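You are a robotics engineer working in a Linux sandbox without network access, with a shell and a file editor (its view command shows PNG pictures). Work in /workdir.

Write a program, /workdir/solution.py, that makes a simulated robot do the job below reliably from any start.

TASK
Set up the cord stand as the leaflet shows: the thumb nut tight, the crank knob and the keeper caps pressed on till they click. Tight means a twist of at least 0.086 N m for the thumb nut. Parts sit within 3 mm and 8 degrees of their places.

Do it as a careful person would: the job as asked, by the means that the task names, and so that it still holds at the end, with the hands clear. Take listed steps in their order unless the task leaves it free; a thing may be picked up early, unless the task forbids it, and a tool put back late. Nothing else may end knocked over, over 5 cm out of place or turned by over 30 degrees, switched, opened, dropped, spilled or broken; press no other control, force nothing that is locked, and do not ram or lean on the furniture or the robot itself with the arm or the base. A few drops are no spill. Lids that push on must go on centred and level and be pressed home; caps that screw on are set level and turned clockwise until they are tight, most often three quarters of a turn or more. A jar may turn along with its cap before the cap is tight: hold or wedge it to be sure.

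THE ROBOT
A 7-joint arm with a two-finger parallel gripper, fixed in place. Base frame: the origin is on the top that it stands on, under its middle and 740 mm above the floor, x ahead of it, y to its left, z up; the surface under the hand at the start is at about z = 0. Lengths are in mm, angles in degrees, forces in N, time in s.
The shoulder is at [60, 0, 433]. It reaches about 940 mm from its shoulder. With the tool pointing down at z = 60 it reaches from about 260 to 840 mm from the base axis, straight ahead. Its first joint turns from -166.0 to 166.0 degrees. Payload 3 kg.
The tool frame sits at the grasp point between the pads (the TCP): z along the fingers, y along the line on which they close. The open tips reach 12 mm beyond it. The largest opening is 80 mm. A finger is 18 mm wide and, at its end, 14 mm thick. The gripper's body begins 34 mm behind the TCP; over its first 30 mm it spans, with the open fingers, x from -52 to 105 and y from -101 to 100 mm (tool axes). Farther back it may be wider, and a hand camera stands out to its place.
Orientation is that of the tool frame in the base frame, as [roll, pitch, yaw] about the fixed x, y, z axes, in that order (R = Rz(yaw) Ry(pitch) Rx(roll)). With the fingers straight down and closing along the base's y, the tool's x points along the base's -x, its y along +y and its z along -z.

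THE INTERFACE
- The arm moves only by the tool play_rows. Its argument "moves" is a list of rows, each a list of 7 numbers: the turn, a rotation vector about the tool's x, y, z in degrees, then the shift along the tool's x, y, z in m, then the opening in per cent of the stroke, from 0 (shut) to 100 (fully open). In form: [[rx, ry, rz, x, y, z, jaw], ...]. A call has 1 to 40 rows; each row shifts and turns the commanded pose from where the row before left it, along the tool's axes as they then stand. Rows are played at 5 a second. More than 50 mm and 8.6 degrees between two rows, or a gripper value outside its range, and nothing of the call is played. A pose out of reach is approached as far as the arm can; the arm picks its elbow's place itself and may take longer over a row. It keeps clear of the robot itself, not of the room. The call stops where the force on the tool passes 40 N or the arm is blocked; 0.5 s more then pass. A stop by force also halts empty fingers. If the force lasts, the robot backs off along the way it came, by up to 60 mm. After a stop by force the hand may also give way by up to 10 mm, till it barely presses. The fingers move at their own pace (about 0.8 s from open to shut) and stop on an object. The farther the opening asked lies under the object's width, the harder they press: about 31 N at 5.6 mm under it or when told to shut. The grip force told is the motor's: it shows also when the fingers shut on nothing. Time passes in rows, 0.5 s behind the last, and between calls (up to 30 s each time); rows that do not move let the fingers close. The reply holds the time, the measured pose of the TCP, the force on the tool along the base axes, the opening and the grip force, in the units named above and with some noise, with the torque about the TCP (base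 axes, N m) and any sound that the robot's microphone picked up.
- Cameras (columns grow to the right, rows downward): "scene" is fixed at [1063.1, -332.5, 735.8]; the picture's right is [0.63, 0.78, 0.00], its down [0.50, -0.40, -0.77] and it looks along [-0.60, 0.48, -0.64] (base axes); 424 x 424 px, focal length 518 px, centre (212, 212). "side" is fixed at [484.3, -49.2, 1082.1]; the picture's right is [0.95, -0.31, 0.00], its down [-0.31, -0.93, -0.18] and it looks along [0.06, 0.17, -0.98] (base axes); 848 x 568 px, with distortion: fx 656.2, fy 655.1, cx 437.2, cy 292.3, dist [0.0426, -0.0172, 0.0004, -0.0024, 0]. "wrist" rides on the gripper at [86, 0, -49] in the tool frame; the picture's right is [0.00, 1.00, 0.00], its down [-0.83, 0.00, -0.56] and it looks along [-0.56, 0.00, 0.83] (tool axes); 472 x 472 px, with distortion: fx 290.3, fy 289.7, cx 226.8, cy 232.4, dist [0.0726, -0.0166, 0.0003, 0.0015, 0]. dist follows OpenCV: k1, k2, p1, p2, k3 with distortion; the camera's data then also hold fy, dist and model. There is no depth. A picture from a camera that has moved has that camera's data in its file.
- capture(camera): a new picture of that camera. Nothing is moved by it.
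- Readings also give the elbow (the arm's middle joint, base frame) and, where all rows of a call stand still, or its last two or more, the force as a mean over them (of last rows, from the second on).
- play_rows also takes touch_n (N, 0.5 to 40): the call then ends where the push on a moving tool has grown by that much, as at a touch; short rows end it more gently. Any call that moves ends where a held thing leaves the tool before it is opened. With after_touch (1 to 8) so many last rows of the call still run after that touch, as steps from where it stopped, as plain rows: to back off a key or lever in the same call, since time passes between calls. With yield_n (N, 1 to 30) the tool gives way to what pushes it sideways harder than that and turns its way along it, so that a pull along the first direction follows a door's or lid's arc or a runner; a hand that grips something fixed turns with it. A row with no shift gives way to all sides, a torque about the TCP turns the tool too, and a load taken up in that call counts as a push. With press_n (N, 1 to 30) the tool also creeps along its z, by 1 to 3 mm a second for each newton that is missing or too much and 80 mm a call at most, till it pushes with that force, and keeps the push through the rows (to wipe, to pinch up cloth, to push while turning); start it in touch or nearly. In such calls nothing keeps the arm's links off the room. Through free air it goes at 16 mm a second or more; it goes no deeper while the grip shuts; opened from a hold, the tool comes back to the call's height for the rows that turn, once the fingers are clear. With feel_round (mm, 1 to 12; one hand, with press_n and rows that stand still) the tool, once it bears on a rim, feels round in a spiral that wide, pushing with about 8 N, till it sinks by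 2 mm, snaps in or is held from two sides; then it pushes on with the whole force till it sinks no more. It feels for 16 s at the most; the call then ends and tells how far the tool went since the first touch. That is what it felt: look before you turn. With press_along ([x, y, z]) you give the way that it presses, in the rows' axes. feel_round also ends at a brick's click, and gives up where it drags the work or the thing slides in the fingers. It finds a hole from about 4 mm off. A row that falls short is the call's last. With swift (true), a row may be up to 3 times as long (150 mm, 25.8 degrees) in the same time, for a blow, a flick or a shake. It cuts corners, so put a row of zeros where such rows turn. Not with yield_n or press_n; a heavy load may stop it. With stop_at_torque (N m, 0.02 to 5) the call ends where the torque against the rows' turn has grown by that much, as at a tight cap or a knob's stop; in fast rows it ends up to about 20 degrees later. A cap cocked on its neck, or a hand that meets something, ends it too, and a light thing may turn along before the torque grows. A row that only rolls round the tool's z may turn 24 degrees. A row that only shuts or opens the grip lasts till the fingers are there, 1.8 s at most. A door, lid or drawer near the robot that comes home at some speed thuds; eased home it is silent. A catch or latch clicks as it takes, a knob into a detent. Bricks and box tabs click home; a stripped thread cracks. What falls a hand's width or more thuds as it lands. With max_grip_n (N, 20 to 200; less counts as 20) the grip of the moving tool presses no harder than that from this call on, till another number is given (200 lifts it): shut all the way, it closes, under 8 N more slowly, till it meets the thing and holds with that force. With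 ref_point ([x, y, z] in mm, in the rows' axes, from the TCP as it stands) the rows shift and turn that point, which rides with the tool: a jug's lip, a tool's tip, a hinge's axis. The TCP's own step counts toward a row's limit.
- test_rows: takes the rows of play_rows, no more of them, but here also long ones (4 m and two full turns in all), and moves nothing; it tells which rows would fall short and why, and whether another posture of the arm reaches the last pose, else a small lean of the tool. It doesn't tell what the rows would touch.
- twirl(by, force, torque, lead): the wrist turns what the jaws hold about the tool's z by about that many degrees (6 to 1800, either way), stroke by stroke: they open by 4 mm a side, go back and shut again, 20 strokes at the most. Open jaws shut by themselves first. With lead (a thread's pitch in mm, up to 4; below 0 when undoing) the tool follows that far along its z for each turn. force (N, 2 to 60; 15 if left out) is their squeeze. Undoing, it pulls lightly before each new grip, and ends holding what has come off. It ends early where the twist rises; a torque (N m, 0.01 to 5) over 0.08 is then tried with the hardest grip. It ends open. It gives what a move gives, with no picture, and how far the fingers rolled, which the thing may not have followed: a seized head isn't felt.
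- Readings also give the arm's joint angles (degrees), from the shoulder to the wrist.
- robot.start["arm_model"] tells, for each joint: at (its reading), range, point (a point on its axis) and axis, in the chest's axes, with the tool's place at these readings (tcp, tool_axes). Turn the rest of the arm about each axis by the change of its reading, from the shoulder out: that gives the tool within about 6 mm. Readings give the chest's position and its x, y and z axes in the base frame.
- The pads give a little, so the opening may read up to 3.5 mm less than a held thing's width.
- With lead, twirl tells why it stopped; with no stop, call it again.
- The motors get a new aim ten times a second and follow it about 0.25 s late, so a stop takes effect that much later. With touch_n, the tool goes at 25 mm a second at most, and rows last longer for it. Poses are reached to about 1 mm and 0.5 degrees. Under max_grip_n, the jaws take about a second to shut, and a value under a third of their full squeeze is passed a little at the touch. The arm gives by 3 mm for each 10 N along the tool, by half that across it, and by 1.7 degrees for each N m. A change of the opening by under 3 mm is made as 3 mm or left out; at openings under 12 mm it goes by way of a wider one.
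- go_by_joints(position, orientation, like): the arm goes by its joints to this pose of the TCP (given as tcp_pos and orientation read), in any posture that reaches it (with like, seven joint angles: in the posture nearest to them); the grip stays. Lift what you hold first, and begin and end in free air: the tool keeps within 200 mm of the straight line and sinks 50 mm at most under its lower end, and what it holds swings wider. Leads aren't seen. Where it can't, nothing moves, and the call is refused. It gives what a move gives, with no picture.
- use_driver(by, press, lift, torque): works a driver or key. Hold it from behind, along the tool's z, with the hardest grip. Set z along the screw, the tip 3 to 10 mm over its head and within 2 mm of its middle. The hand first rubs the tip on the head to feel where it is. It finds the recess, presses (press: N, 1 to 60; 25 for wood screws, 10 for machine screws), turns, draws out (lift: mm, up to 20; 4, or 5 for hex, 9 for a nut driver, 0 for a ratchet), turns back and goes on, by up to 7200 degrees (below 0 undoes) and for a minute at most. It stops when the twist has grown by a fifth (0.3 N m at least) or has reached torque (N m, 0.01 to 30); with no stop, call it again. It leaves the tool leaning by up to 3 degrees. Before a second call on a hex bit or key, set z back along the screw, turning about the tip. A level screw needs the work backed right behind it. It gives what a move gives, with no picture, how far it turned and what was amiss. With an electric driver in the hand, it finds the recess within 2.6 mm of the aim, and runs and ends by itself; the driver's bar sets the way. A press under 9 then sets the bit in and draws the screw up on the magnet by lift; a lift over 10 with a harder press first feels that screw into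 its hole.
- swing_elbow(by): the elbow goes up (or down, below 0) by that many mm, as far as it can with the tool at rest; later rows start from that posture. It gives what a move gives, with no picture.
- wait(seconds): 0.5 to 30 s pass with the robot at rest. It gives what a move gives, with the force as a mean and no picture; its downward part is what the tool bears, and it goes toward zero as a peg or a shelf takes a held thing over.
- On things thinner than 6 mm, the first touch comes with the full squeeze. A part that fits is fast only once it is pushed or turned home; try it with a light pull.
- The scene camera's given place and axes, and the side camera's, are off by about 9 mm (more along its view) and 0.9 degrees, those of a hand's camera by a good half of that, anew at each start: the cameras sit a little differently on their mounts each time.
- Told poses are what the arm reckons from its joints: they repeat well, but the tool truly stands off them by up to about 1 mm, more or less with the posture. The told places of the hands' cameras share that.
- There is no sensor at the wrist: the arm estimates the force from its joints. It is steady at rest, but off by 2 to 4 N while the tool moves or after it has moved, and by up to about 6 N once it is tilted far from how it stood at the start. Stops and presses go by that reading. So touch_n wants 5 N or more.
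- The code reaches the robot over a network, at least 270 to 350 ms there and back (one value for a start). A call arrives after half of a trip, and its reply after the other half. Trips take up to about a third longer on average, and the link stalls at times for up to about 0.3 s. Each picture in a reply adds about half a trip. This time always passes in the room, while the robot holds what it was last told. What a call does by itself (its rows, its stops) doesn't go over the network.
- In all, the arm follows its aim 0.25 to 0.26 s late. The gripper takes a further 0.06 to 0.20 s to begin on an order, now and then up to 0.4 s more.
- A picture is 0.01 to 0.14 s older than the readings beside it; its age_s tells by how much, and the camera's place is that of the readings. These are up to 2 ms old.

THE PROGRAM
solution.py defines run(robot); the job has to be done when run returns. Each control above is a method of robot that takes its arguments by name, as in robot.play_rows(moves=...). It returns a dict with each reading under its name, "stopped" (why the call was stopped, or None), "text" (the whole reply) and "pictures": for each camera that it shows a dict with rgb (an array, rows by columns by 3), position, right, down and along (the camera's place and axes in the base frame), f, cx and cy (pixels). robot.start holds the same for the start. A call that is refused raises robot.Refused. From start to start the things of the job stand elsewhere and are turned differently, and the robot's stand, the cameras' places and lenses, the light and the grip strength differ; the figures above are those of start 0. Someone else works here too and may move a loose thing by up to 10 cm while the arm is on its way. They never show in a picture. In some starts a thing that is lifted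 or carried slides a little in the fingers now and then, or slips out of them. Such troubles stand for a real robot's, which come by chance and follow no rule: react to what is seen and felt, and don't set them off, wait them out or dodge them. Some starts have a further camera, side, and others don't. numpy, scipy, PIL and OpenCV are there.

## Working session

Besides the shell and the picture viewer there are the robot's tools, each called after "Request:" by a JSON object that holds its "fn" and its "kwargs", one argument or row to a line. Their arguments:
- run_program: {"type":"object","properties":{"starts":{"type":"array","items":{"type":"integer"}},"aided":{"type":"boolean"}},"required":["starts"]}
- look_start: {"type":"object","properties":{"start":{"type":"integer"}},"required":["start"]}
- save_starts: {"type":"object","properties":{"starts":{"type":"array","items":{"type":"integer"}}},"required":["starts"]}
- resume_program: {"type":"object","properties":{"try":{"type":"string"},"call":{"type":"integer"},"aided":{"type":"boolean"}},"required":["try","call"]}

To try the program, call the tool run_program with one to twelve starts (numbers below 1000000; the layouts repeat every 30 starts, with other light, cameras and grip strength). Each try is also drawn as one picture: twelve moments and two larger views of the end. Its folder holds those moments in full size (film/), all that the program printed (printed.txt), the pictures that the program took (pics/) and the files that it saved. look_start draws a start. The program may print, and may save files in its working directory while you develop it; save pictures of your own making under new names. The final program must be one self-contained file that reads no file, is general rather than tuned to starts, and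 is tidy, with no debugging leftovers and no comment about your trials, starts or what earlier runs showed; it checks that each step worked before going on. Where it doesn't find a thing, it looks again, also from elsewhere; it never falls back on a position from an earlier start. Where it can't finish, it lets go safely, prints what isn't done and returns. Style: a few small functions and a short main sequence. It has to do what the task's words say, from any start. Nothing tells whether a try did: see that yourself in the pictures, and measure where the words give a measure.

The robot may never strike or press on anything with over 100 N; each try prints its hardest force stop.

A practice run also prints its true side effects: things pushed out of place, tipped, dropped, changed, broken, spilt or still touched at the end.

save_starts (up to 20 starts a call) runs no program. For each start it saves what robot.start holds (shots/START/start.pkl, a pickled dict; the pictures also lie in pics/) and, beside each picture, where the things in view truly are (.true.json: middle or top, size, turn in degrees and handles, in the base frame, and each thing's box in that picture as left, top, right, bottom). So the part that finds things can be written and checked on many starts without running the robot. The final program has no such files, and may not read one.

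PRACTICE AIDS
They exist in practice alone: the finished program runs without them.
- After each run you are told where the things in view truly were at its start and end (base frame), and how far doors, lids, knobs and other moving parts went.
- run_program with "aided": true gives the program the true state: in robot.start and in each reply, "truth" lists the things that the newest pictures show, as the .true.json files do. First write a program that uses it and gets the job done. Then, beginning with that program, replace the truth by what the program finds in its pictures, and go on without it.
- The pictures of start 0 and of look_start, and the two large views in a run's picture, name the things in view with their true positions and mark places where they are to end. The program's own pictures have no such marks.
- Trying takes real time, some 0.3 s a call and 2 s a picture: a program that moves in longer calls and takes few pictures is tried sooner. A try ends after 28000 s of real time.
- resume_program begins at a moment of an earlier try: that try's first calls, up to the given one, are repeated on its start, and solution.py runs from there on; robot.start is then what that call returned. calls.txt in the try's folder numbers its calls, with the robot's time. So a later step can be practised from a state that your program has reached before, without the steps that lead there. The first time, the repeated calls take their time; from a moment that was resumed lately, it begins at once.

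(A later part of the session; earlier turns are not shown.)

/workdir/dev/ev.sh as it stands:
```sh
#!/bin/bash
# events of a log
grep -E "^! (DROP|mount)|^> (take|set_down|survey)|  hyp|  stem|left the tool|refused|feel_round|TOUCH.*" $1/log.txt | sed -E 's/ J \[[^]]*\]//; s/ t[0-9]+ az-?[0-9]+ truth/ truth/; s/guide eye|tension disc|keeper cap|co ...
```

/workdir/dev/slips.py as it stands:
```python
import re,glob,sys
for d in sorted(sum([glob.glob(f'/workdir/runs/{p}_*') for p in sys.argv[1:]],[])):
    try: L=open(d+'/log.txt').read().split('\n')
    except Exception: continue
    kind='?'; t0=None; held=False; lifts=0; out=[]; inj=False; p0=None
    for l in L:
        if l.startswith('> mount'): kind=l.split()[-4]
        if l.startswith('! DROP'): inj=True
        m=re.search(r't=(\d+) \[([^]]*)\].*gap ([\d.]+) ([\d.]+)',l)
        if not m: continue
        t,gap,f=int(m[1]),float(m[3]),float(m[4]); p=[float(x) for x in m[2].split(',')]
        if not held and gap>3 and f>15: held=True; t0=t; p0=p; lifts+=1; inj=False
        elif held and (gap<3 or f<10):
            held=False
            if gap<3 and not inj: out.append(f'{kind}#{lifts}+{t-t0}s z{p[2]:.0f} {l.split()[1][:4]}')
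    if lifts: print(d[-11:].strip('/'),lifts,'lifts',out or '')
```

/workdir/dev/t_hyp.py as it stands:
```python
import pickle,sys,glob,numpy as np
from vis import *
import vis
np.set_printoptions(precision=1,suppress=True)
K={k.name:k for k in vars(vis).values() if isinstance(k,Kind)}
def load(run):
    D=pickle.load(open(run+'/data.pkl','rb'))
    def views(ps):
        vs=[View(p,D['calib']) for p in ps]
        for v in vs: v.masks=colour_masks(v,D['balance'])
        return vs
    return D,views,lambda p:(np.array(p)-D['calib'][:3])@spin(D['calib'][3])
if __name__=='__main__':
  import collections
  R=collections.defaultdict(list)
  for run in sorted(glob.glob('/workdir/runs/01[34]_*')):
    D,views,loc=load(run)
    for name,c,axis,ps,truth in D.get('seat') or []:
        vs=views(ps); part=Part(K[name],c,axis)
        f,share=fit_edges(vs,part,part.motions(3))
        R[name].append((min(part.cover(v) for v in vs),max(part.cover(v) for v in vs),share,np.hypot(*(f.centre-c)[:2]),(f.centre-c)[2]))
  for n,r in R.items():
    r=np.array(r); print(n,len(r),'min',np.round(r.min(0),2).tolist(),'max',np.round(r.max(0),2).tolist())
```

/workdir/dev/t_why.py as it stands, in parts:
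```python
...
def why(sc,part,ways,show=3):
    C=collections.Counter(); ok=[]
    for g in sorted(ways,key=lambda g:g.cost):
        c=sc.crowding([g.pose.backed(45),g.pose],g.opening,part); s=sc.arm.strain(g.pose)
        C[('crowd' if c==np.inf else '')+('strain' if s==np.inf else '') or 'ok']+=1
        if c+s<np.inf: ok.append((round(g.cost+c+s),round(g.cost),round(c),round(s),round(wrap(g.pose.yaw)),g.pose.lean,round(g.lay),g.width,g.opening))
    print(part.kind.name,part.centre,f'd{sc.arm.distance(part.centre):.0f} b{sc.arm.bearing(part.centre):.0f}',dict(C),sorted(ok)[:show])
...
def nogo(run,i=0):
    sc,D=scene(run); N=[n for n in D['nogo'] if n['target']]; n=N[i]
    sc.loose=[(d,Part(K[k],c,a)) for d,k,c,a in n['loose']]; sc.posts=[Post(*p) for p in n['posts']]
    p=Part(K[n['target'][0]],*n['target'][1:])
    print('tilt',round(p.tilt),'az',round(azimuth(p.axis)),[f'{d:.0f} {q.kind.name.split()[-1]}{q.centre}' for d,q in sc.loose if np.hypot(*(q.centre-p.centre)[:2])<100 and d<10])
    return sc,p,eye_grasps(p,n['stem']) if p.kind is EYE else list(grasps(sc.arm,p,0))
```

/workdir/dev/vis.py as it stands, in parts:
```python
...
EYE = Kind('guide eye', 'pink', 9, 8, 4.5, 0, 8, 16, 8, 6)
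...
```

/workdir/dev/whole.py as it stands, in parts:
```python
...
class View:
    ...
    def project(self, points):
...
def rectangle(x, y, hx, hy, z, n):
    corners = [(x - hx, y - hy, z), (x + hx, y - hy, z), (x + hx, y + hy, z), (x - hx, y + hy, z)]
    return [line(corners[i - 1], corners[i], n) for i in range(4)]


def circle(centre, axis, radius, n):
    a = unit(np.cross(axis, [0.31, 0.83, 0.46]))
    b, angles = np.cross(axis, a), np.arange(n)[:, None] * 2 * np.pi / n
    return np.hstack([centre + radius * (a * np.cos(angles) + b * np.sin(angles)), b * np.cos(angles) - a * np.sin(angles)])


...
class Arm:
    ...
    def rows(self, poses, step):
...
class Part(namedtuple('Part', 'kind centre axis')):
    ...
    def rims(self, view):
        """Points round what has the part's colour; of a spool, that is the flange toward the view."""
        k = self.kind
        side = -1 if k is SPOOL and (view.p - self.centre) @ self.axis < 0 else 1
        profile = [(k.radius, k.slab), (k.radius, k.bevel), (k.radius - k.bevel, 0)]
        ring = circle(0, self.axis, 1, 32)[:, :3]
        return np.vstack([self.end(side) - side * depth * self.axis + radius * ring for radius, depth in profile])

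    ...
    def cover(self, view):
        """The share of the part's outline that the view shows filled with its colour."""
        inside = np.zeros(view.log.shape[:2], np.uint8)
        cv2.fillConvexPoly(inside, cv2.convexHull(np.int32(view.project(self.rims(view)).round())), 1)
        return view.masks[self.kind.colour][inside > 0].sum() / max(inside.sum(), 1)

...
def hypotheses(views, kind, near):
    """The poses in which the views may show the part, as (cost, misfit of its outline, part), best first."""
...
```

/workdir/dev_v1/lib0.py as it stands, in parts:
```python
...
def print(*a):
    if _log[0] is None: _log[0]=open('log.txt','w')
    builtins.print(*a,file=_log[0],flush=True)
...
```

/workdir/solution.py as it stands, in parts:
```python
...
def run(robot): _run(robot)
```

```bash
cd /workdir/dev; for s in 7 11 24; do echo "== $s"; ./ev.sh ../runs/035_start$s 170 | tail -32; done; grep -E "nogo|NEW" ../runs/035_start{7,11,24}/log.txt | cut -c1-250 | head -24
```

```text
== 7
> take G(c0 P([177.8 -20.1 30. ] y-165 l0) w30/48 lay0 h14 True) d317 rel60 [call 203]
 hyp c-14.9 m6.6 t0 | c7.8 m25.3 t90 | c8.2 m22.2 t90 @[232.8 -19.9 18. ] truth d=[ 0.5 -1. 1.1] tilt 0 yaw 0
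> take G(c0 P([232.8 -19.9 30. ] y-165 l0) w30/48 lay0 h14 True) d281 rel68 [call 250]
 #257 play_rows 5 t=394 [395.4, -44.8, 173.1] F [1.5, 0.2, 0.6] gap 0.0 20.1 ['heard: thud', 'stopped in row 5: the held thing left the tool; the commanded pose is now th
! mount TROUBLE the part has slipped
 hyp 
 hyp c1.1 m14.9 t63 | c2.2 m15.3 t90 | c7.9 m26.6 t0 @[ 25.3 -62.7 19.3] truth d=[-22.5 62.8 32.7] tilt 0 yaw 0
! mount TROUBLE the hand has no room or does not reach there
 hyp c3.1 m16.2 t69 | c3.4 m18.4 t82 | c4.3 m18.7 t90 @[ 24.3 -61.9 22.5] truth d=[-21.5 62. 29.5] tilt 0 yaw 0
> take G(c50 P([ 25.7 -72. 36.7] y-82 l25) w30/48 lay-35 h21 False) d414 rel122 [call 315]
! mount TROUBLE the fingers did not find the part
 hyp c1.3 m16.4 t73 | c4.3 m18.1 t90 | c8.3 m27.0 t0 @[ 24.1 -61.1 23.1] truth d=[-22. 60.6 28.9] tilt 0 yaw 0
> take G(c50 P([ 25.6 -71.5 35.4] y99 l-10) w30/48 lay50 h22 False) d415 rel-57 [call 342]
! mount TROUBLE the part is no longer there
 hyp c1.6 m16.6 t73 | c4.9 m18.2 t90 | c7.7 m25.8 t0 @[ 24.2 -61.2 23.4] truth d=[-22.2 60.6 28.6] tilt 0 yaw 0
> take G(c79 P([ 24.8 -74.2 36.8] y-111 l45) w30/48 lay-26 h19 False) d414 rel93 [call 365]
! mount TROUBLE the fingers did not find the part
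 hyp c-2.8 m9.0 t83 | c0.8 m14.8 t68 | c8.1 m23.6 t0 @[ -7.2 -66.5 18.5] truth d=[10. 66.6 33.5] tilt 0 yaw 0
! mount TROUBLE the hand has no room or does not reach there
 hyp c4.0 m18.1 t59 | c4.1 m18.4 t59 | c4.2 m18.4 t90 @[ -6.3 -62.7 20.5] truth d=[ 9.1 62.9 31.5] tilt 0 yaw 0
> survey 90 [call 403]
 hyp c-0.6 m14.6 t67 | c2.9 m16.2 t90 | c7.2 m25.0 t0 @[ 25.4 -63.3 18.6] truth d=[-22.6 63.4 33.4] tilt 0 yaw 0
! mount TROUBLE the hand has no room or does not reach there
> survey 90 [call 479]
 hyp c0.4 m15.1 t67 | c3.4 m16.5 t90 | c6.8 m24.8 t0 @[ 24.6 -62.8 19.3] truth d=[-21.9 62.9 32.7] tilt 0 yaw 0
! mount TROUBLE the hand has no room or does not reach there
> survey 90 [call 556]
 hyp c0.7 m14.6 t67 | c2.6 m16.8 t90 | c4.7 m16.4 t71 @[ 24.8 -62.4 20.2] truth d=[-22. 62.5 31.8] tilt 0 yaw 0
! mount TROUBLE the hand has no room or does not reach there
> survey 90 [call 633]
 hyp c-0.4 m14.0 t67 | c2.4 m15.6 t90 | c7.4 m25.0 t0 @[ 24.7 -62.4 20.3] truth d=[-21.9 62.5 31.7] tilt 0 yaw 0
! mount TROUBLE the hand has no room or does not reach there
== 11
 #923 play_rows 18 {'touch_n': 6} t=1810 [268.0, 234.7, 12.8] F [1.1, -0.1, -0.6] gap 25.5 36.4 ['stops so far: 1, the hardest at 40 N', 'stopped in row 18: TOUCH']
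 hyp c-14.4 m2.3 t90 | c-10.4 m4.5 t90 | c0.3 m19.8 t0 @[ 88.5 -262.2 8.4] truth d=[0.1 0.9 0.9] tilt 90 yaw -117
> take G(c55 P([ 82.3 -259.1 15.8] y154 l45) w16/34 lay-35 h22 False) d321 rel-29 [call 946]
> set_down [call 952]
 #959 play_rows 18 {'touch_n': 6} t=1880 [437.5, 318.9, 22.5] F [-1.1, 1.0, 2.2] gap 14.7 36.2 ['stops so far: 1, the hardest at 40 N', 'stopped in row 18: TOUCH']
 hyp c-23.3 m2.8 t0 | c-9.2 m3.0 t180 | c6.2 m19.8 t90 @[ -91.5 -202.3 12.5] truth d=[-0.2 0.9 1.8] tilt 0 yaw -18
> take G(c0 P([ -91.5 -202.3 20. ] y-120 l0) w16/34 lay0 h20 True) d496 rel65 [call 982]
 hyp c-12.6 m3.5 t18 | c6.3 m22.0 t0 | c11.9 m30.4 t90 @[-86.5 132.4 33.7] truth d=[-0.5 0.7 1.6] tilt 17 yaw -170
> take G(c32 P([-86.5 139.8 56.8] y90 l0) w51/69 lay-18 h52 False) d620 rel-52 [call 1031]
> set_down [call 1037]
 hyp c-14.8 m1.3 t0 | c13.8 m28.1 t90 | c13.9 m32.7 t90 @[-150.1 -261.7 27.4] truth d=[-0.3 0.2 1.9] tilt 0 yaw 12
> take G(c0 P([-150.1 -261.7 51.5] y-135 l0) w51/69 lay0 h52 True) d553 rel43 [call 1068]
 hyp c-12.5 m3.1 t13 | c3.9 m18.5 t0 | c13.7 m30.8 t90 @[-304.1 140.4 32. ] truth d=[0.1 0.3 1.4] tilt 13 yaw -16
! mount TROUBLE the hand has no room or does not reach there
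 hyp c-12.6 m3.3 t13 | c3.6 m19.3 t0 | c12.0 m28.0 t90 @[-304. 140.3 32.1] truth d=[-0. 0.4 1.2] tilt 13 yaw -16
! mount TROUBLE the hand has no room or does not reach there
 hyp c-12.7 m2.9 t13 | c4.1 m19.4 t0 | c13.9 m30.0 t90 @[-304. 140.5 32.2] truth d=[-0.1 0.3 1.1] tilt 13 yaw -16
! mount TROUBLE the hand has no room or does not reach there
 hyp c-11.5 m4.2 t13 | c2.8 m19.4 t0 | c14.3 m31.1 t90 @[-304.1 140.2 32.3] truth d=[-0. 0.5 1. ] tilt 13 yaw -16
! mount TROUBLE the hand has no room or does not reach there
 hyp c-12.5 m3.3 t13 | c3.3 m18.5 t0 | c11.8 m28.5 t90 @[-304.1 140.3 32. ] truth d=[0. 0.5 1.3] tilt 13 yaw -16
! mount TROUBLE the hand has no room or does not reach there
 hyp c-12.1 m3.4 t13 | c3.1 m19.1 t0 | c12.9 m30.8 t90 @[-304.3 140.2 32.3] truth d=[0.2 0.5 1.1] tilt 13 yaw -16
! mount TROUBLE the hand has no room or does not reach there
 hyp c-11.6 m3.6 t13 | c2.9 m19.2 t0 | c13.3 m30.2 t90 @[-303.9 140.2 32. ] truth d=[-0.1 0.6 1.3] tilt 13 yaw -16
! mount TROUBLE the hand has no room or does not reach there
 hyp c-12.6 m3.5 t13 | c2.2 m19.3 t0 | c13.1 m30.9 t90 @[-303.8 140.2 32.1] truth d=[-0.3 0.5 1.2] tilt 13 yaw -16
! mount TROUBLE the hand has no room or does not reach there
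 hyp c-11.7 m2.8 t13 | c2.9 m19.2 t0 | c13.9 m31.5 t90 @[-303.9 140.4 32. ] truth d=[-0.1 0.3 1.3] tilt 13 yaw -16
! mount TROUBLE the hand has no room or does not reach there
 hyp c-12.7 m2.8 t13 | c3.5 m19.7 t0 | c13.0 m32.7 t90 @[-304. 140.3 32.1] truth d=[-0. 0.4 1.3] tilt 13 yaw -16
! mount TROUBLE the hand has no room or does not reach there
== 24
 #348 play_rows 9 t=587 [112.1, -336.0, 178.6] F [-0.7, 0.6, -1.3] gap 0.0 24.1 ['heard: thud', 'stopped in row 9: the held thing left the tool; the commanded pose is now
 hyp 
 hyp 
 hyp c-4.0 m20.0 t0 | c-1.4 m23.3 t90 | c-1.1 m23.8 t90 spring@[-98.5 -37.2 75.5] truth d=[433.3 190.8 -68.5] tilt 99 yaw -167
 hyp 
 hyp c-5.7 m14.7 t90 | c-5.5 m14.9 t90 | c-5.3 m15.4 t90 spring@[-223.5 -161.6 15. ] truth d=[558.4 315.2 -8. ] tilt 99 yaw -167
> take G(c47 P([-229.4 -158.2 18.4] y-30 l-35) w12/30 lay50 h16 False) d627 rel161 [call 442]
! mount TROUBLE the fingers did not find the part
 hyp c-6.1 m13.7 t90 | c-5.2 m15.7 t90 | c-5.2 m15.7 t90 spring@[-224.1 -162.3 14.7] truth d=[558.9 316. -7.7] tilt 99 yaw -167
> take G(c48 P([-218.5 -165.4 15.9] y152 l-30) w12/30 lay50 h15 False) d615 rel-17 [call 469]
! mount TROUBLE the fingers did not find the part
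 hyp c-6.2 m13.6 t90 | c-5.9 m14.3 t90 | c-5.6 m14.7 t90 spring@[-224.1 -163.2 14.4] truth d=[559. 316.8 -7.4] tilt 99 yaw -167
> take G(c78 P([-230.8 -161.4 18.4] y-3 l-35) w12/30 lay50 h16 False) d628 rel188 [call 496]
! mount TROUBLE the fingers did not find the part
 hyp c-6.6 m12.8 t90 | c-6.4 m13.3 t90 | c-5.9 m14.1 t90 spring@[-187. -238.7 11.4] truth d=[521.9 392.3 -4.4] tilt 99 yaw -167
> take G(c52 P([-182.5 -243.9 15.8] y-49 l45) w12/30 lay-35 h17 False) d569 rel135 [call 523]
! mount TROUBLE the fingers did not find the part
 hyp c-6.7 m12.5 t90 | c-6.6 m12.9 t90 | c-6.2 m13.6 t90 spring@[-187.9 -239.3 11.3] truth d=[522.7 392.9 -4.3] tilt 99 yaw -167
> take G(c51 P([-183.7 -244.1 15.9] y131 l-30) w12/30 lay50 h16 False) d570 rel-45 [call 550]
! mount TROUBLE the fingers did not find the part
 hyp c-6.5 m13.0 t90 | c-6.1 m13.7 t90 | c-6.1 m13.8 t90 spring@[-188.4 -239.9 11.4] truth d=[523.3 393.6 -4.4] tilt 99 yaw -167
> take G(c92 P([-188.4 -239.9 13. ] y-140 l0) w16/34 lay0 h8 False) d575 rel44 [call 577]
! mount TROUBLE the fingers did not find the part
 hyp c-6.0 m14.0 t90 | c-5.9 m14.1 t90 | c-5.6 m14.7 t90 spring@[-304. -275.9 10.4] truth d=[638.8 429.6 -3.4] tilt 99 yaw -167
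> take G(c57 P([-308. -271. 15.9] y-51 l-30) w12/30 lay50 h17 False) d693 rel130 [call 604]
! mount TROUBLE the part is no longer there
 hyp c-6.3 m13.4 t90 | c-6.2 m13.7 t90 | c-5.6 m14.8 t90 spring@[-303.7 -275.6 11.5] truth d=[638.6 429.2 -4.5] tilt 99 yaw -167
> take G(c87 P([-298.5 -277.4 18.5] y161 l0) w12/30 lay0 h13 False) d684 rel-18 [call 627]
! mount TROUBLE the fingers did not find the part
 hyp c-6.6 m12.9 t90 | c-6.5 m13.0 t90 | c-6.5 m13.1 t90 spring@[-304.1 -276.8 11.3] truth d=[638.9 430.5 -4.3] tilt 99 yaw -167
> take G(c87 P([-298.6 -277.7 18.3] y-9 l0) w12/30 lay0 h13 False) d684 rel171 [call 654]
! mount TROUBLE the fingers did not find the part
../runs/035_start7/log.txt:  NEW disc [199.3  31.3  36. ] 90 [call 261]
../runs/035_start7/log.txt:  nogo 0 options tension disc@[ 25.3 -62.7  19.3] t63 az-91 near: ['14 tension disc@[-19.2 -56.2  24. ] t0 az0', '1 guide eye@[-44.3 -26.7  54. ] t0 az0', '1 keeper cap@[  73.5 -115.    17. ] t0 az0', '12 spring@[ 23.9 -67.
../runs/035_start7/log.txt:  nogo 0 options tension disc@[ -7.2 -66.5  18.5] t83 az88 near: ['3 spring@[-58.8 -14.9  29. ] t0 az0', '1 guide eye@[-44.3 -26.7  54. ] t0 az0', '3 spring@[  68.  -115.3   17. ] t0 az0', '-10 tension disc@[ 24.2 -61.2  23
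../runs/035_start7/log.txt:  nogo 0 options tension disc@[ 25.4 -63.3  18.6] t67 az-97 near: ['1 guide eye@[-44.3 -26.7  54. ] t0 az0', '2 pinch roller@[  73.1 -115.1   16. ] t0 az0', '3 spring@[  72.6 -117.6   17. ] t0 az0', '1 keeper cap@[  73.5 -1
../runs/035_start7/log.txt:  nogo 0 options tension disc@[ 24.6 -62.8  19.3] t67 az-97 near: ['1 guide eye@[-44.3 -26.7  54. ] t0 az0', '2 pinch roller@[  73.1 -115.1   16. ] t0 az0', '3 spring@[  72.6 -117.6   17. ] t0 az0', '1 keeper cap@[  73.5 -1
../runs/035_start7/log.txt:  nogo 0 options tension disc@[ 24.8 -62.4  20.2] t67 az-97 near: ['1 guide eye@[-44.3 -26.7  54. ] t0 az0', '2 pinch roller@[  73.1 -115.1   16. ] t0 az0', '3 spring@[  72.6 -117.6   17. ] t0 az0', '1 keeper cap@[  73.5 -1
../runs/035_start7/log.txt:  nogo 0 options tension disc@[ 24.7 -62.4  20.3] t67 az-97 near: ['1 guide eye@[-44.3 -26.7  54. ] t0 az0', '2 pinch roller@[  73.1 -115.1   16. ] t0 az0', '3 spring@[  72.6 -117.6   17. ] t0 az0', '1 keeper cap@[  73.5 -1
../runs/035_start11/log.txt:  NEW eye [-124.9 -255.8    5.3] 90 [call 185]
../runs/035_start11/log.txt:  NEW eye [ -92.4 -217.6    5.3] 90 [call 221]
../runs/035_start11/log.txt:  NEW eye [-135.6 -229.7    5.3] 90 [call 257]
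../runs/035_start11/log.txt:  NEW eye [ -56.3 -265.    25.3] 0 [call 293]
../runs/035_start11/log.txt:  NEW spring [  88.6 -258.5    9.3] 0 [call 491]
../runs/035_start11/log.txt:  NEW roller [  88.6 -199.1    8.3] 0 [call 632]
../runs/035_start11/log.txt:  NEW knob [  88.6 -258.5    9.3] 90 [call 780]
../runs/035_start11/log.txt:  NEW knob [375.5  95.2   9.3] 90 [call 807]
../runs/035_start11/log.txt:  NEW knob [  88.6 -261.4    9.3] 90 [call 931]
../runs/035_start11/log.txt:  NEW knob [ -91.7 -201.4   14.3] 0 [call 967]
../runs/035_start11/log.txt:  NEW spool [-150.4 -261.5   29.3] 0 [call 1053]
../runs/035_start11/log.txt:  nogo 720 options cord spool@[-304.1  140.4   32.6] t13 az90 near: ['3 keeper cap@[-295.8  113.5   17. ] t0 az0', '-10 cord spool@[-304.1  140.4   32.6] t13 az90']
../runs/035_start11/log.txt:  nogo 720 options cord spool@[-304.   140.3   32.6] t13 az91 near: ['3 keeper cap@[-295.8  113.5   17. ] t0 az0', '-10 cord spool@[-304.   140.3   32.6] t13 az91']
../runs/035_start11/log.txt:  nogo 720 options cord spool@[-304.   140.5   32.6] t13 az91 near: ['3 keeper cap@[-295.8  113.5   17. ] t0 az0', '-10 cord spool@[-304.   140.5   32.6] t13 az91']
../runs/035_start11/log.txt:  nogo 720 options cord spool@[-304.1  140.2   32.7] t13 az92 near: ['3 keeper cap@[-295.8  113.5   17. ] t0 az0', '3 spring@[-227.4  122.4    8. ] t0 az0', '-10 cord spool@[-304.1  140.2   32.7] t13 az92']
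../runs/035_start11/log.txt:  nogo 720 options cord spool@[-304.1  140.3   32.6] t13 az91 near: ['3 keeper cap@[-295.8  113.5   17. ] t0 az0', '-10 cord spool@[-304.1  140.3   32.6] t13 az91']
../runs/035_start11/log.txt:  nogo 720 options cord spool@[-304.3  140.2   32.6] t13 az91 near: ['3 keeper cap@[-295.8  113.5   17. ] t0 az0', '-10 cord spool@[-304.3  140.2   32.6] t13 az91']
```

View /workdir/runs/035_start7/film.png

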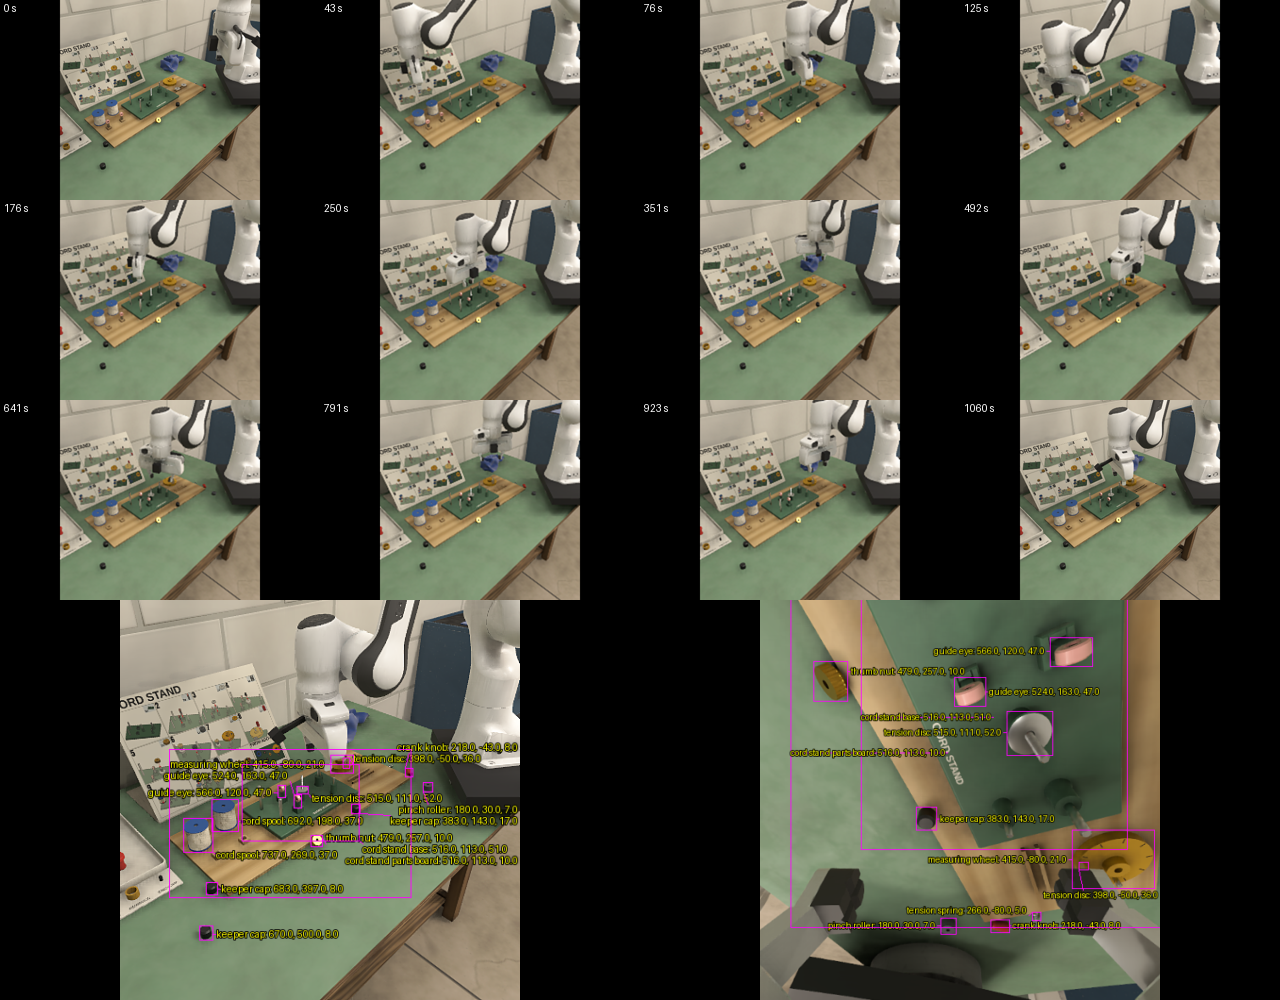

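```bash
cd /workdir/dev; cat > t_show.py <<'EOF'
"""python3 t_show.py run i j k : crops of the inspect views"""
from t_hyp import *
def crops(run,idx,size=70,out='/tmp/a.png',mask=None):
    D,views,loc=load('/workdir/runs/'+run); rows=[]
    for i in idx:
        name,near,ps,truth=D['hyp'][i]; vs=views(ps); row=[]
        for v in vs:
            u=np.int32(v.project(near)); im=np.pad(v.picture['rgb'],((size,size),(size,size),(0,0)))
            m=np.pad(v.masks[mask or K[name].colour],size)
            a=im[u[1]:u[1]+2*size,u[0]:u[0]+2*size].copy(); b=a.copy(); b[m[u[1]:u[1]+2*size,u[0]:u[0]+2*size]]=(255,0,255)
            row+= [a,b]
        rows.append(np.hstack(row)); print(i,name,near)
    cv2.imwrite(out,cv2.resize(np.vstack(rows),None,fx=1.4,fy=1.4)[...,::-1])
if __name__=='__main__': crops(sys.argv[1],[int(a) for a in sys.argv[2:]])
EOF
python3 t_show.py 035_start24 4 5 -9 -5 -1; ./ev.sh ../runs/035_start24 170 | head -14 | tail -7; python3 slips.py 013 014 015 016 017 018 019 02? 030 035 | grep '#' | cut -c1-200
```

```text
4 spring [319.3 -71.8   8. ]
5 spring [318.7 -72.2   8. ]
-9 spring [-221.  -156.2    8. ]
-5 spring [-187.  -238.7   11.4]
-1 spring [-303.7 -275.6   11.5]
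 hyp c-14.2 m6.7 t0 | c6.7 m21.2 t90 | c7.9 m25.1 t90 @[177.8 -20. 17.8] truth d=[0.8 0.8 1.2] tilt 0 yaw -0
> take G(c0 P([177.8 -20. 30. ] y-165 l0) w30/48 lay0 h14 True) d336 rel67 [call 202]
 hyp c-11.6 m11.4 t0 | c5.8 m22.9 t90 | c8.7 m24.5 t90 @[232.7 -19.9 17.8] truth d=[0.9 0.7 1.2] tilt 0 yaw -0
> take G(c0 P([232.7 -19.9 30. ] y120 l0) w30/48 lay0 h14 True) d305 rel0 [call 249]
 hyp c-11.5 m4.9 t0 | c-4.8 m16.5 t90 | c-4.5 m17.0 t90 spring@[318.7 -72.2 8.4] truth d=[ 0.8 0.9 -0.4] tilt 0 yaw -32
> take G(c8 P([318.7 -72.2 22. ] y-75 l0) w12/30 lay0 h22 True) d222 rel178 [call 297]
! mount TROUBLE the part is no longer there
025_start7 24 lifts ['?#1+2s z85 play']
028_start7 13 lifts ['eye#4+5s z199 play', 'eye#5+13s z125 play']
028_start9 19 lifts ['nut#12+2s z74 play', 'knob#18+10s z183 go_b']
029_start2 37 lifts ['eye#3+2s z99 play', 'eye#7+8s z210 go_b']
029_start7 6 lifts ['eye#6+8s z209 go_b']
029_start9 19 lifts ['knob#17+10s z183 go_b']
030_start7 9 lifts ['disc#5+5s z173 play']
035_start10 22 lifts ['spring#5+10s z178 go_b', 'knob#12+11s z184 go_b']
035_start11 21 lifts ['knob#16+9s z183 go_b']
035_start17 23 lifts ['nut#7+11s z176 go_b', 'wheel#11+6s z176 play', 'knob#13+14s z67 play']
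035_start24 13 lifts ['spring#5+5s z179 play']
035_start7 4 lifts ['disc#4+6s z173 play']
```

View /tmp/a.png

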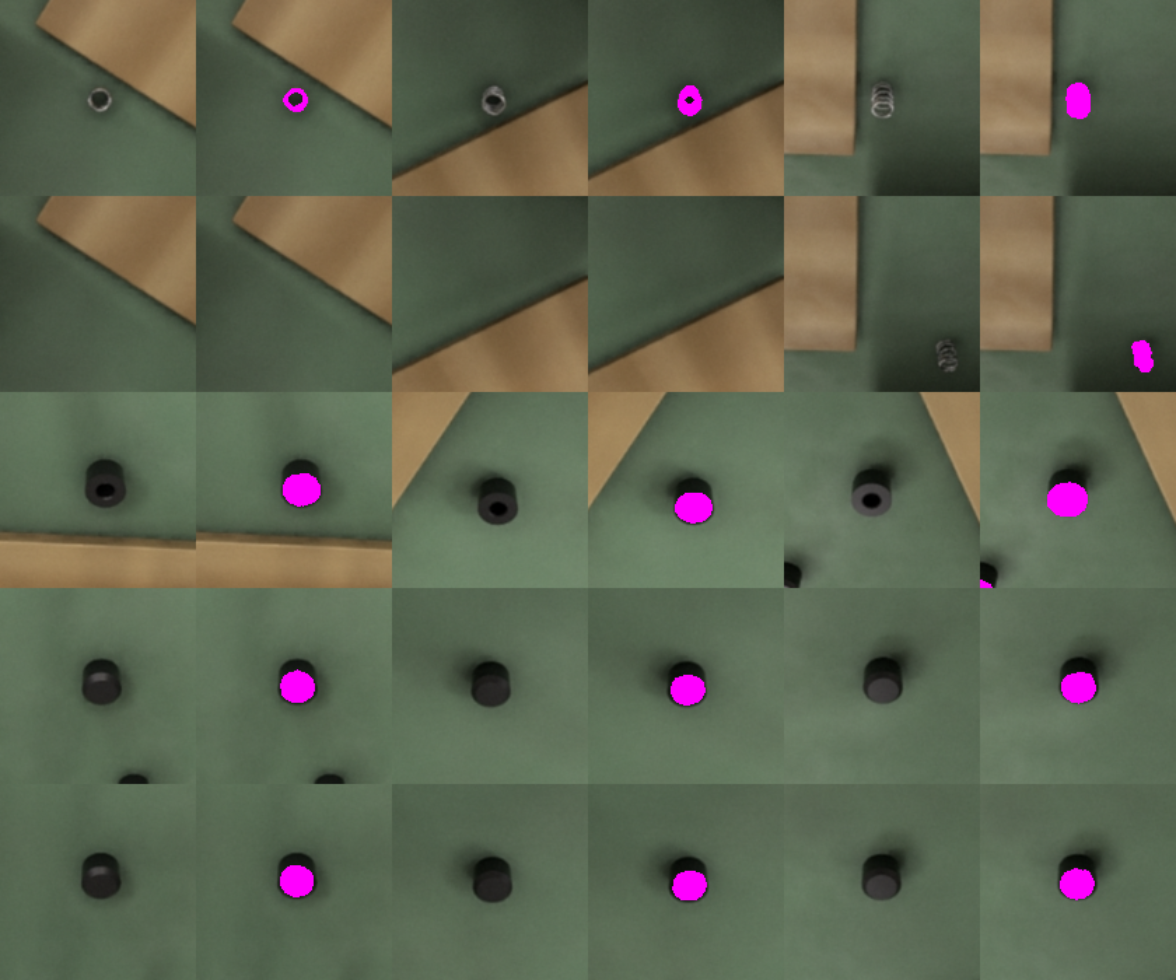

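```bash
cd /workdir/dev; python3 t_show.py 035_start7 4 5 6; cat > t_ident.py <<'EOF'
from t_hyp import *
import multiprocessing as mp
def one(run):
    out=[]
    try: D,views,loc=load(run)
    except Exception: return out
    for i,(name,near,ps,truth) in enumerate(D.get('hyp') or []):
        k=K[name]
        if not truth: continue
        vs=views(ps); a=hypotheses(vs,k,near)
        if not a: continue
        c,m,p=a[0]
        T=[t for t in truth if t['name'].split()[-1]==name.split()[-1]]
        d=min([np.linalg.norm(loc(t['centre'])-p.centre) for t in T],default=999)
        sh=[];cov=[]
        for v in vs:
            inside=np.zeros(v.log.shape[:2],np.uint8); cv2.fillConvexPoly(inside,cv2.convexHull(np.int32(v.project(p.rims(v)).round())),1)
            x=v.masks['shade'][inside>0]; sh.append(np.percentile(x,[20,50,80,95]) if len(x) else np.zeros(4)); cov.append(p.cover(v))
        t=min(truth,key=lambda t:np.linalg.norm(loc(t['centre'])-p.centre))
        out.append((run[-11:],i,name,d<(18 if k is EYE else 6),c,m,p.tilt,p.centre,np.array(sh),np.array(cov),t['name'],d))
    return out
if __name__=='__main__':
    runs=sorted(sum([glob.glob(f'/workdir/runs/{p}_*') for p in sys.argv[1:]],[]))
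    with mp.Pool(2) as P: R=sum(P.map(one,runs,1),[])
    pickle.dump(R,open('/tmp/ident.pkl','wb')); print(len(R))
EOF
export OMP_NUM_THREADS=1 OPENBLAS_NUM_THREADS=1; time timeout 570 python3 t_ident.py 027 028 029 030 035
```

```text
4 tension disc [197.5  25.8  12. ]
5 tension disc [ 11.8 -56.7  24. ]
6 tension disc [ 25.3 -62.7  19.3]
431
real	6m15.930s
user	9m43.212s
sys	0m1.996s
```

View /tmp/a.png

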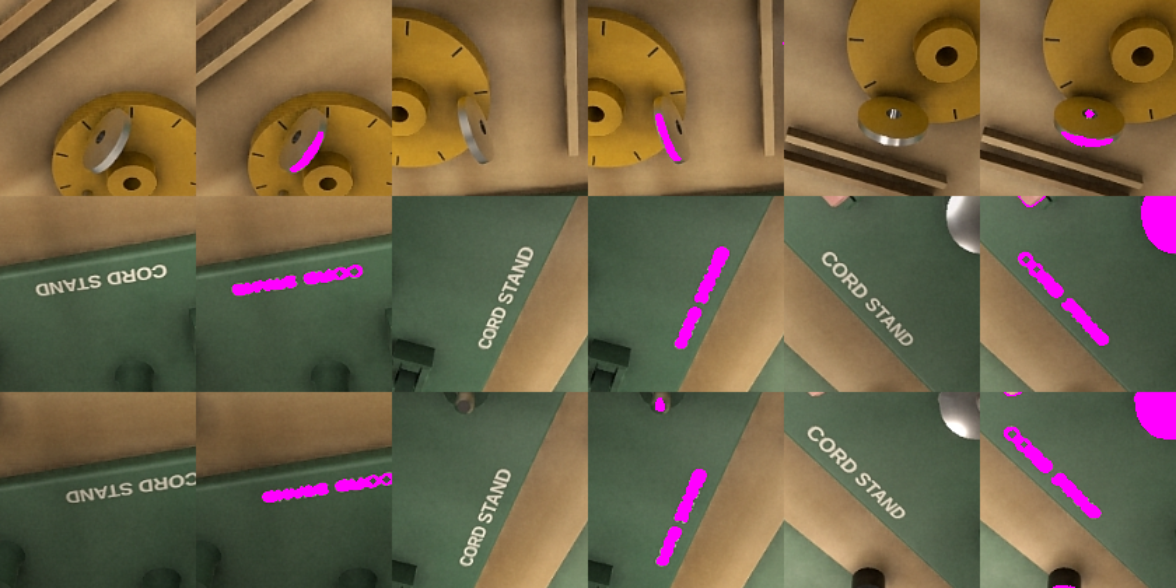

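```bash
cd /workdir/dev; python3 - <<'EOF'
import pickle,numpy as np,collections
np.set_printoptions(precision=2,suppress=True,linewidth=200)
R=pickle.load(open('/tmp/ident.pkl','rb'))
for name in sorted({r[2] for r in R}):
    T=[r for r in R if r[2]==name and r[3]]; F=[r for r in R if r[2]==name and not r[3] and r[4]<5 and r[5]<17]
    f=lambda r:[r[4],r[5],*np.median(r[8],0),r[9].mean()]
    A=np.array([f(r) for r in T])
    print(name,len(T),'true  cost,misfit,shade20/50/80/95,cover'); 
    for q in 0,5,95,100: print('   ',q,np.percentile(A,q,axis=0))
    seen=collections.Counter()
    for r in F:
        key=(r[0],tuple(np.round(r[7][:2]/40))); seen[key]+=1
        if seen[key]<=1: print('  F',r[0],r[1],r[10],round(r[11]),r[7].round(),round(r[6]),np.array(f(r)))
EOF
```

```text
cord spool 40 true  cost,misfit,shade20/50/80/95,cover
    0 [-14.89   1.28  -0.5   -0.33  -0.22  -0.06   0.95]
    5 [-14.81   1.89  -0.44  -0.33  -0.18   0.05   0.96]
    95 [-11.34   4.66  -0.28  -0.16   0.25   0.5    0.97]
    100 [-7.51  6.28 -0.28 -0.14  0.26  0.5   0.97]
crank knob 37 true  cost,misfit,shade20/50/80/95,cover
    0 [-23.35   1.91  -1.25  -0.87  -0.62  -0.38   0.78]
    5 [-23.08   2.31  -1.24  -0.85  -0.6   -0.33   0.78]
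    95 [-10.78   7.03  -0.76  -0.58  -0.35  -0.15   0.87]
    100 [-10.38   8.97  -0.74  -0.57  -0.32  -0.09   0.88]
guide eye 142 true  cost,misfit,shade20/50/80/95,cover
    0 [-11.14   3.2   -0.64  -0.18   0.1    0.21   0.61]
    5 [-7.99  4.26 -0.49 -0.11  0.14  0.26  0.67]
    95 [-2.41 13.05 -0.05  0.17  0.35  0.53  0.8 ]
    100 [ 0.57 17.62  0.    0.22  0.42  0.64  0.85]
keeper cap 24 true  cost,misfit,shade20/50/80/95,cover
    0 [-24.56   1.73  -1.28  -0.87  -0.69  -0.42   0.81]
    5 [-23.47   2.58  -1.23  -0.86  -0.68  -0.36   0.81]
    95 [-8.27 11.82 -0.95 -0.72 -0.43 -0.17  0.89]
    100 [-6.34 12.34 -0.94 -0.66 -0.42 -0.16  0.89]
measuring wheel 5 true  cost,misfit,shade20/50/80/95,cover
    0 [-5.61 10.34  0.14  0.32  0.53  0.8   1.  ]
    5 [-5.5  10.4   0.14  0.32  0.53  0.81  1.  ]
    95 [-4.57 12.06  0.15  0.32  0.62  0.88  1.  ]
    100 [-4.52 12.08  0.15  0.32  0.62  0.89  1.  ]
  F /028_start9 14 measuring wheel 6 [208.  65.  15.] 0 [-13.37   5.49  -0.02   0.14   0.34   0.55   0.99]
  F /029_start2 27 measuring wheel 6 [202.  95.  15.] 0 [-12.37   9.69   0.03   0.21   0.41   0.64   0.99]
  F /029_start4 13 measuring wheel 6 [217. 102.  15.] 0 [-9.07 12.13 -0.07  0.2   0.44  0.81  0.99]
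  F /029_start4 15 measuring wheel 6 [168.   2.  30.] 22 [-6.44  9.78 -0.01  0.28  0.46  0.68  1.  ]
  F /029_start9 13 measuring wheel 6 [208.  65.  15.] 0 [-14.12   5.38  -0.03   0.13   0.34   0.55   0.99]
  F 030_start11 13 measuring wheel 8 [208.  65.  15.] 0 [-9.57  8.36 -0.04  0.22  0.42  0.79  0.99]
  F 030_start12 13 measuring wheel 6 [206.  83.  15.] 0 [-10.66  10.34   0.04   0.2    0.42   0.73   0.99]
  F 030_start23 11 measuring wheel 7 [208.  65.  15.] 0 [-10.1    9.51  -0.02   0.15   0.31   0.55   0.95]
  F 035_start10 10 measuring wheel 6 [212.  94.  15.] 0 [-11.99   7.41  -0.     0.21   0.45   0.76   0.99]
  F 035_start11 14 measuring wheel 7 [208.  65.  15.] 0 [-8.8   7.39 -0.09  0.21  0.4   0.75  0.99]
  F 035_start12 10 measuring wheel 6 [206.  83.  15.] 0 [-11.32   9.31   0.     0.19   0.41   0.72   0.99]
  F 035_start17 9 measuring wheel 6 [208.  65.  15.] 0 [-11.68   8.59   0.05   0.16   0.35   0.66   0.99]
pinch roller 24 true  cost,misfit,shade20/50/80/95,cover
    0 [-15.6    2.5   -0.76  -0.27  -0.1   -0.03   0.89]
    5 [-15.31   2.76  -0.75  -0.13  -0.06  -0.02   0.91]
    95 [-10.49   6.25  -0.1    0.01   0.08   0.13   0.96]
    100 [-8.54  7.22 -0.09  0.03  0.08  0.16  0.98]
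spring 46 true  cost,misfit,shade20/50/80/95,cover
    0 [-12.73   2.53  -0.61  -0.33  -0.07   0.1    0.41]
    5 [-12.55   2.9   -0.55  -0.31  -0.06   0.12   0.42]
    95 [-6.15 13.69 -0.25 -0.04  0.17  0.33  0.78]
    100 [-5.5  15.   -0.21 -0.01  0.26  0.43  0.82]
  F /028_start4 6 tension disc 129 [ 3. -0. 86.] 0 [-9.59  8.83 -0.07  0.06  0.2   0.5   0.53]
  F 035_start24 11 keeper cap 641 [-224. -162.   15.] 90 [-5.67 14.67 -1.3  -0.8  -0.73 -0.32  0.84]
  F 035_start24 14 keeper cap 653 [-187. -239.   11.] 90 [-6.61 12.77 -0.88 -0.73 -0.52 -0.17  0.82]
  F 035_start24 17 keeper cap 770 [-304. -276.   10.] 90 [-6.02 13.96 -0.92 -0.83 -0.61 -0.2   0.8 ]
tension disc 45 true  cost,misfit,shade20/50/80/95,cover
    0 [-16.03   3.4   -0.13   0.01   0.22   0.53   0.7 ]
    5 [-15.51   4.3   -0.09   0.04   0.31   0.65   0.92]
    95 [-11.69  10.95   0.21   0.41   0.66   0.94   0.98]
    100 [-3.74 12.05  0.26  0.47  0.73  1.07  0.98]
  F 030_start26 9 pinch roller 205 [ 255. -134.    9.] 44 [-4.48  4.01 -0.42  0.08  0.14  0.16  0.83]
  F 030_start26 10 pinch roller 219 [ 269. -142.    2.] 45 [-5.51  4.67 -0.44  0.06  0.11  0.14  0.84]
  F 030_start26 15 pinch roller 218 [ 272. -140.    5.] 47 [-4.66  4.41 -0.27  0.13  0.18  0.21  0.84]
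  F /035_start7 5 cord stand parts board 74 [ 25. -63.  19.] 63 [ 1.1  14.94  0.07  0.35  0.53  0.61  0.66]
  F /035_start7 9 guide eye 75 [ -7. -66.  19.] 83 [-2.82  8.98 -0.01  0.21  0.54  0.64  0.58]
thumb nut 20 true  cost,misfit,shade20/50/80/95,cover
    0 [-11.29   2.88  -0.59  -0.27  -0.2   -0.15   0.86]
    5 [-11.15   3.01  -0.57  -0.19  -0.1   -0.07   0.89]
    95 [-8.84  6.   -0.41  0.07  0.2   0.25  0.92]
    100 [-5.65 11.12 -0.4   0.07  0.21  0.26  0.92]
```

```bash
cd /workdir/dev; python3 - <<'EOF'
from t_why import *
sc,p,w=nogo('035_start11',0); why(sc,p,w)
D=pickle.load(open('/workdir/runs/035_start11/data.pkl','rb'))
c=sc.clutter.copy(); im=np.uint8(np.clip(c,0,255)); im=cv2.cvtColor(im,cv2.COLOR_GRAY2BGR)
cv2.circle(im,(int((p.centre[0]+MAP_X)/4),int((p.centre[1]+MAP_Y)/4)),6,(0,0,255),1)
cv2.rectangle(im,(int((MAP_X-305)/4),int((MAP_Y-120)/4)),(int((MAP_X+305)/4),int((MAP_Y+120)/4)),(0,255,0),1)
im=cv2.resize(im[::-1],None,fx=2,fy=2,interpolation=0)
ps=D['hyp'][-1][2]
row=np.hstack([cv2.resize(q['rgb'][...,::-1],(250,250)) for q in ps[:2]])
cv2.imwrite('/tmp/a.png',np.hstack([im,np.vstack([row[:,:250],row[:,250:]])]))
EOF
```

```text
tilt 13 az 90 ['3 cap[-295.8  113.5   17. ]', '-10 spool[-304.1  140.4   32.6]']
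cord spool [-304.1  140.4   32.6] d803 b152 {'crowd': 560, 'crowdstrain': 160} []
```

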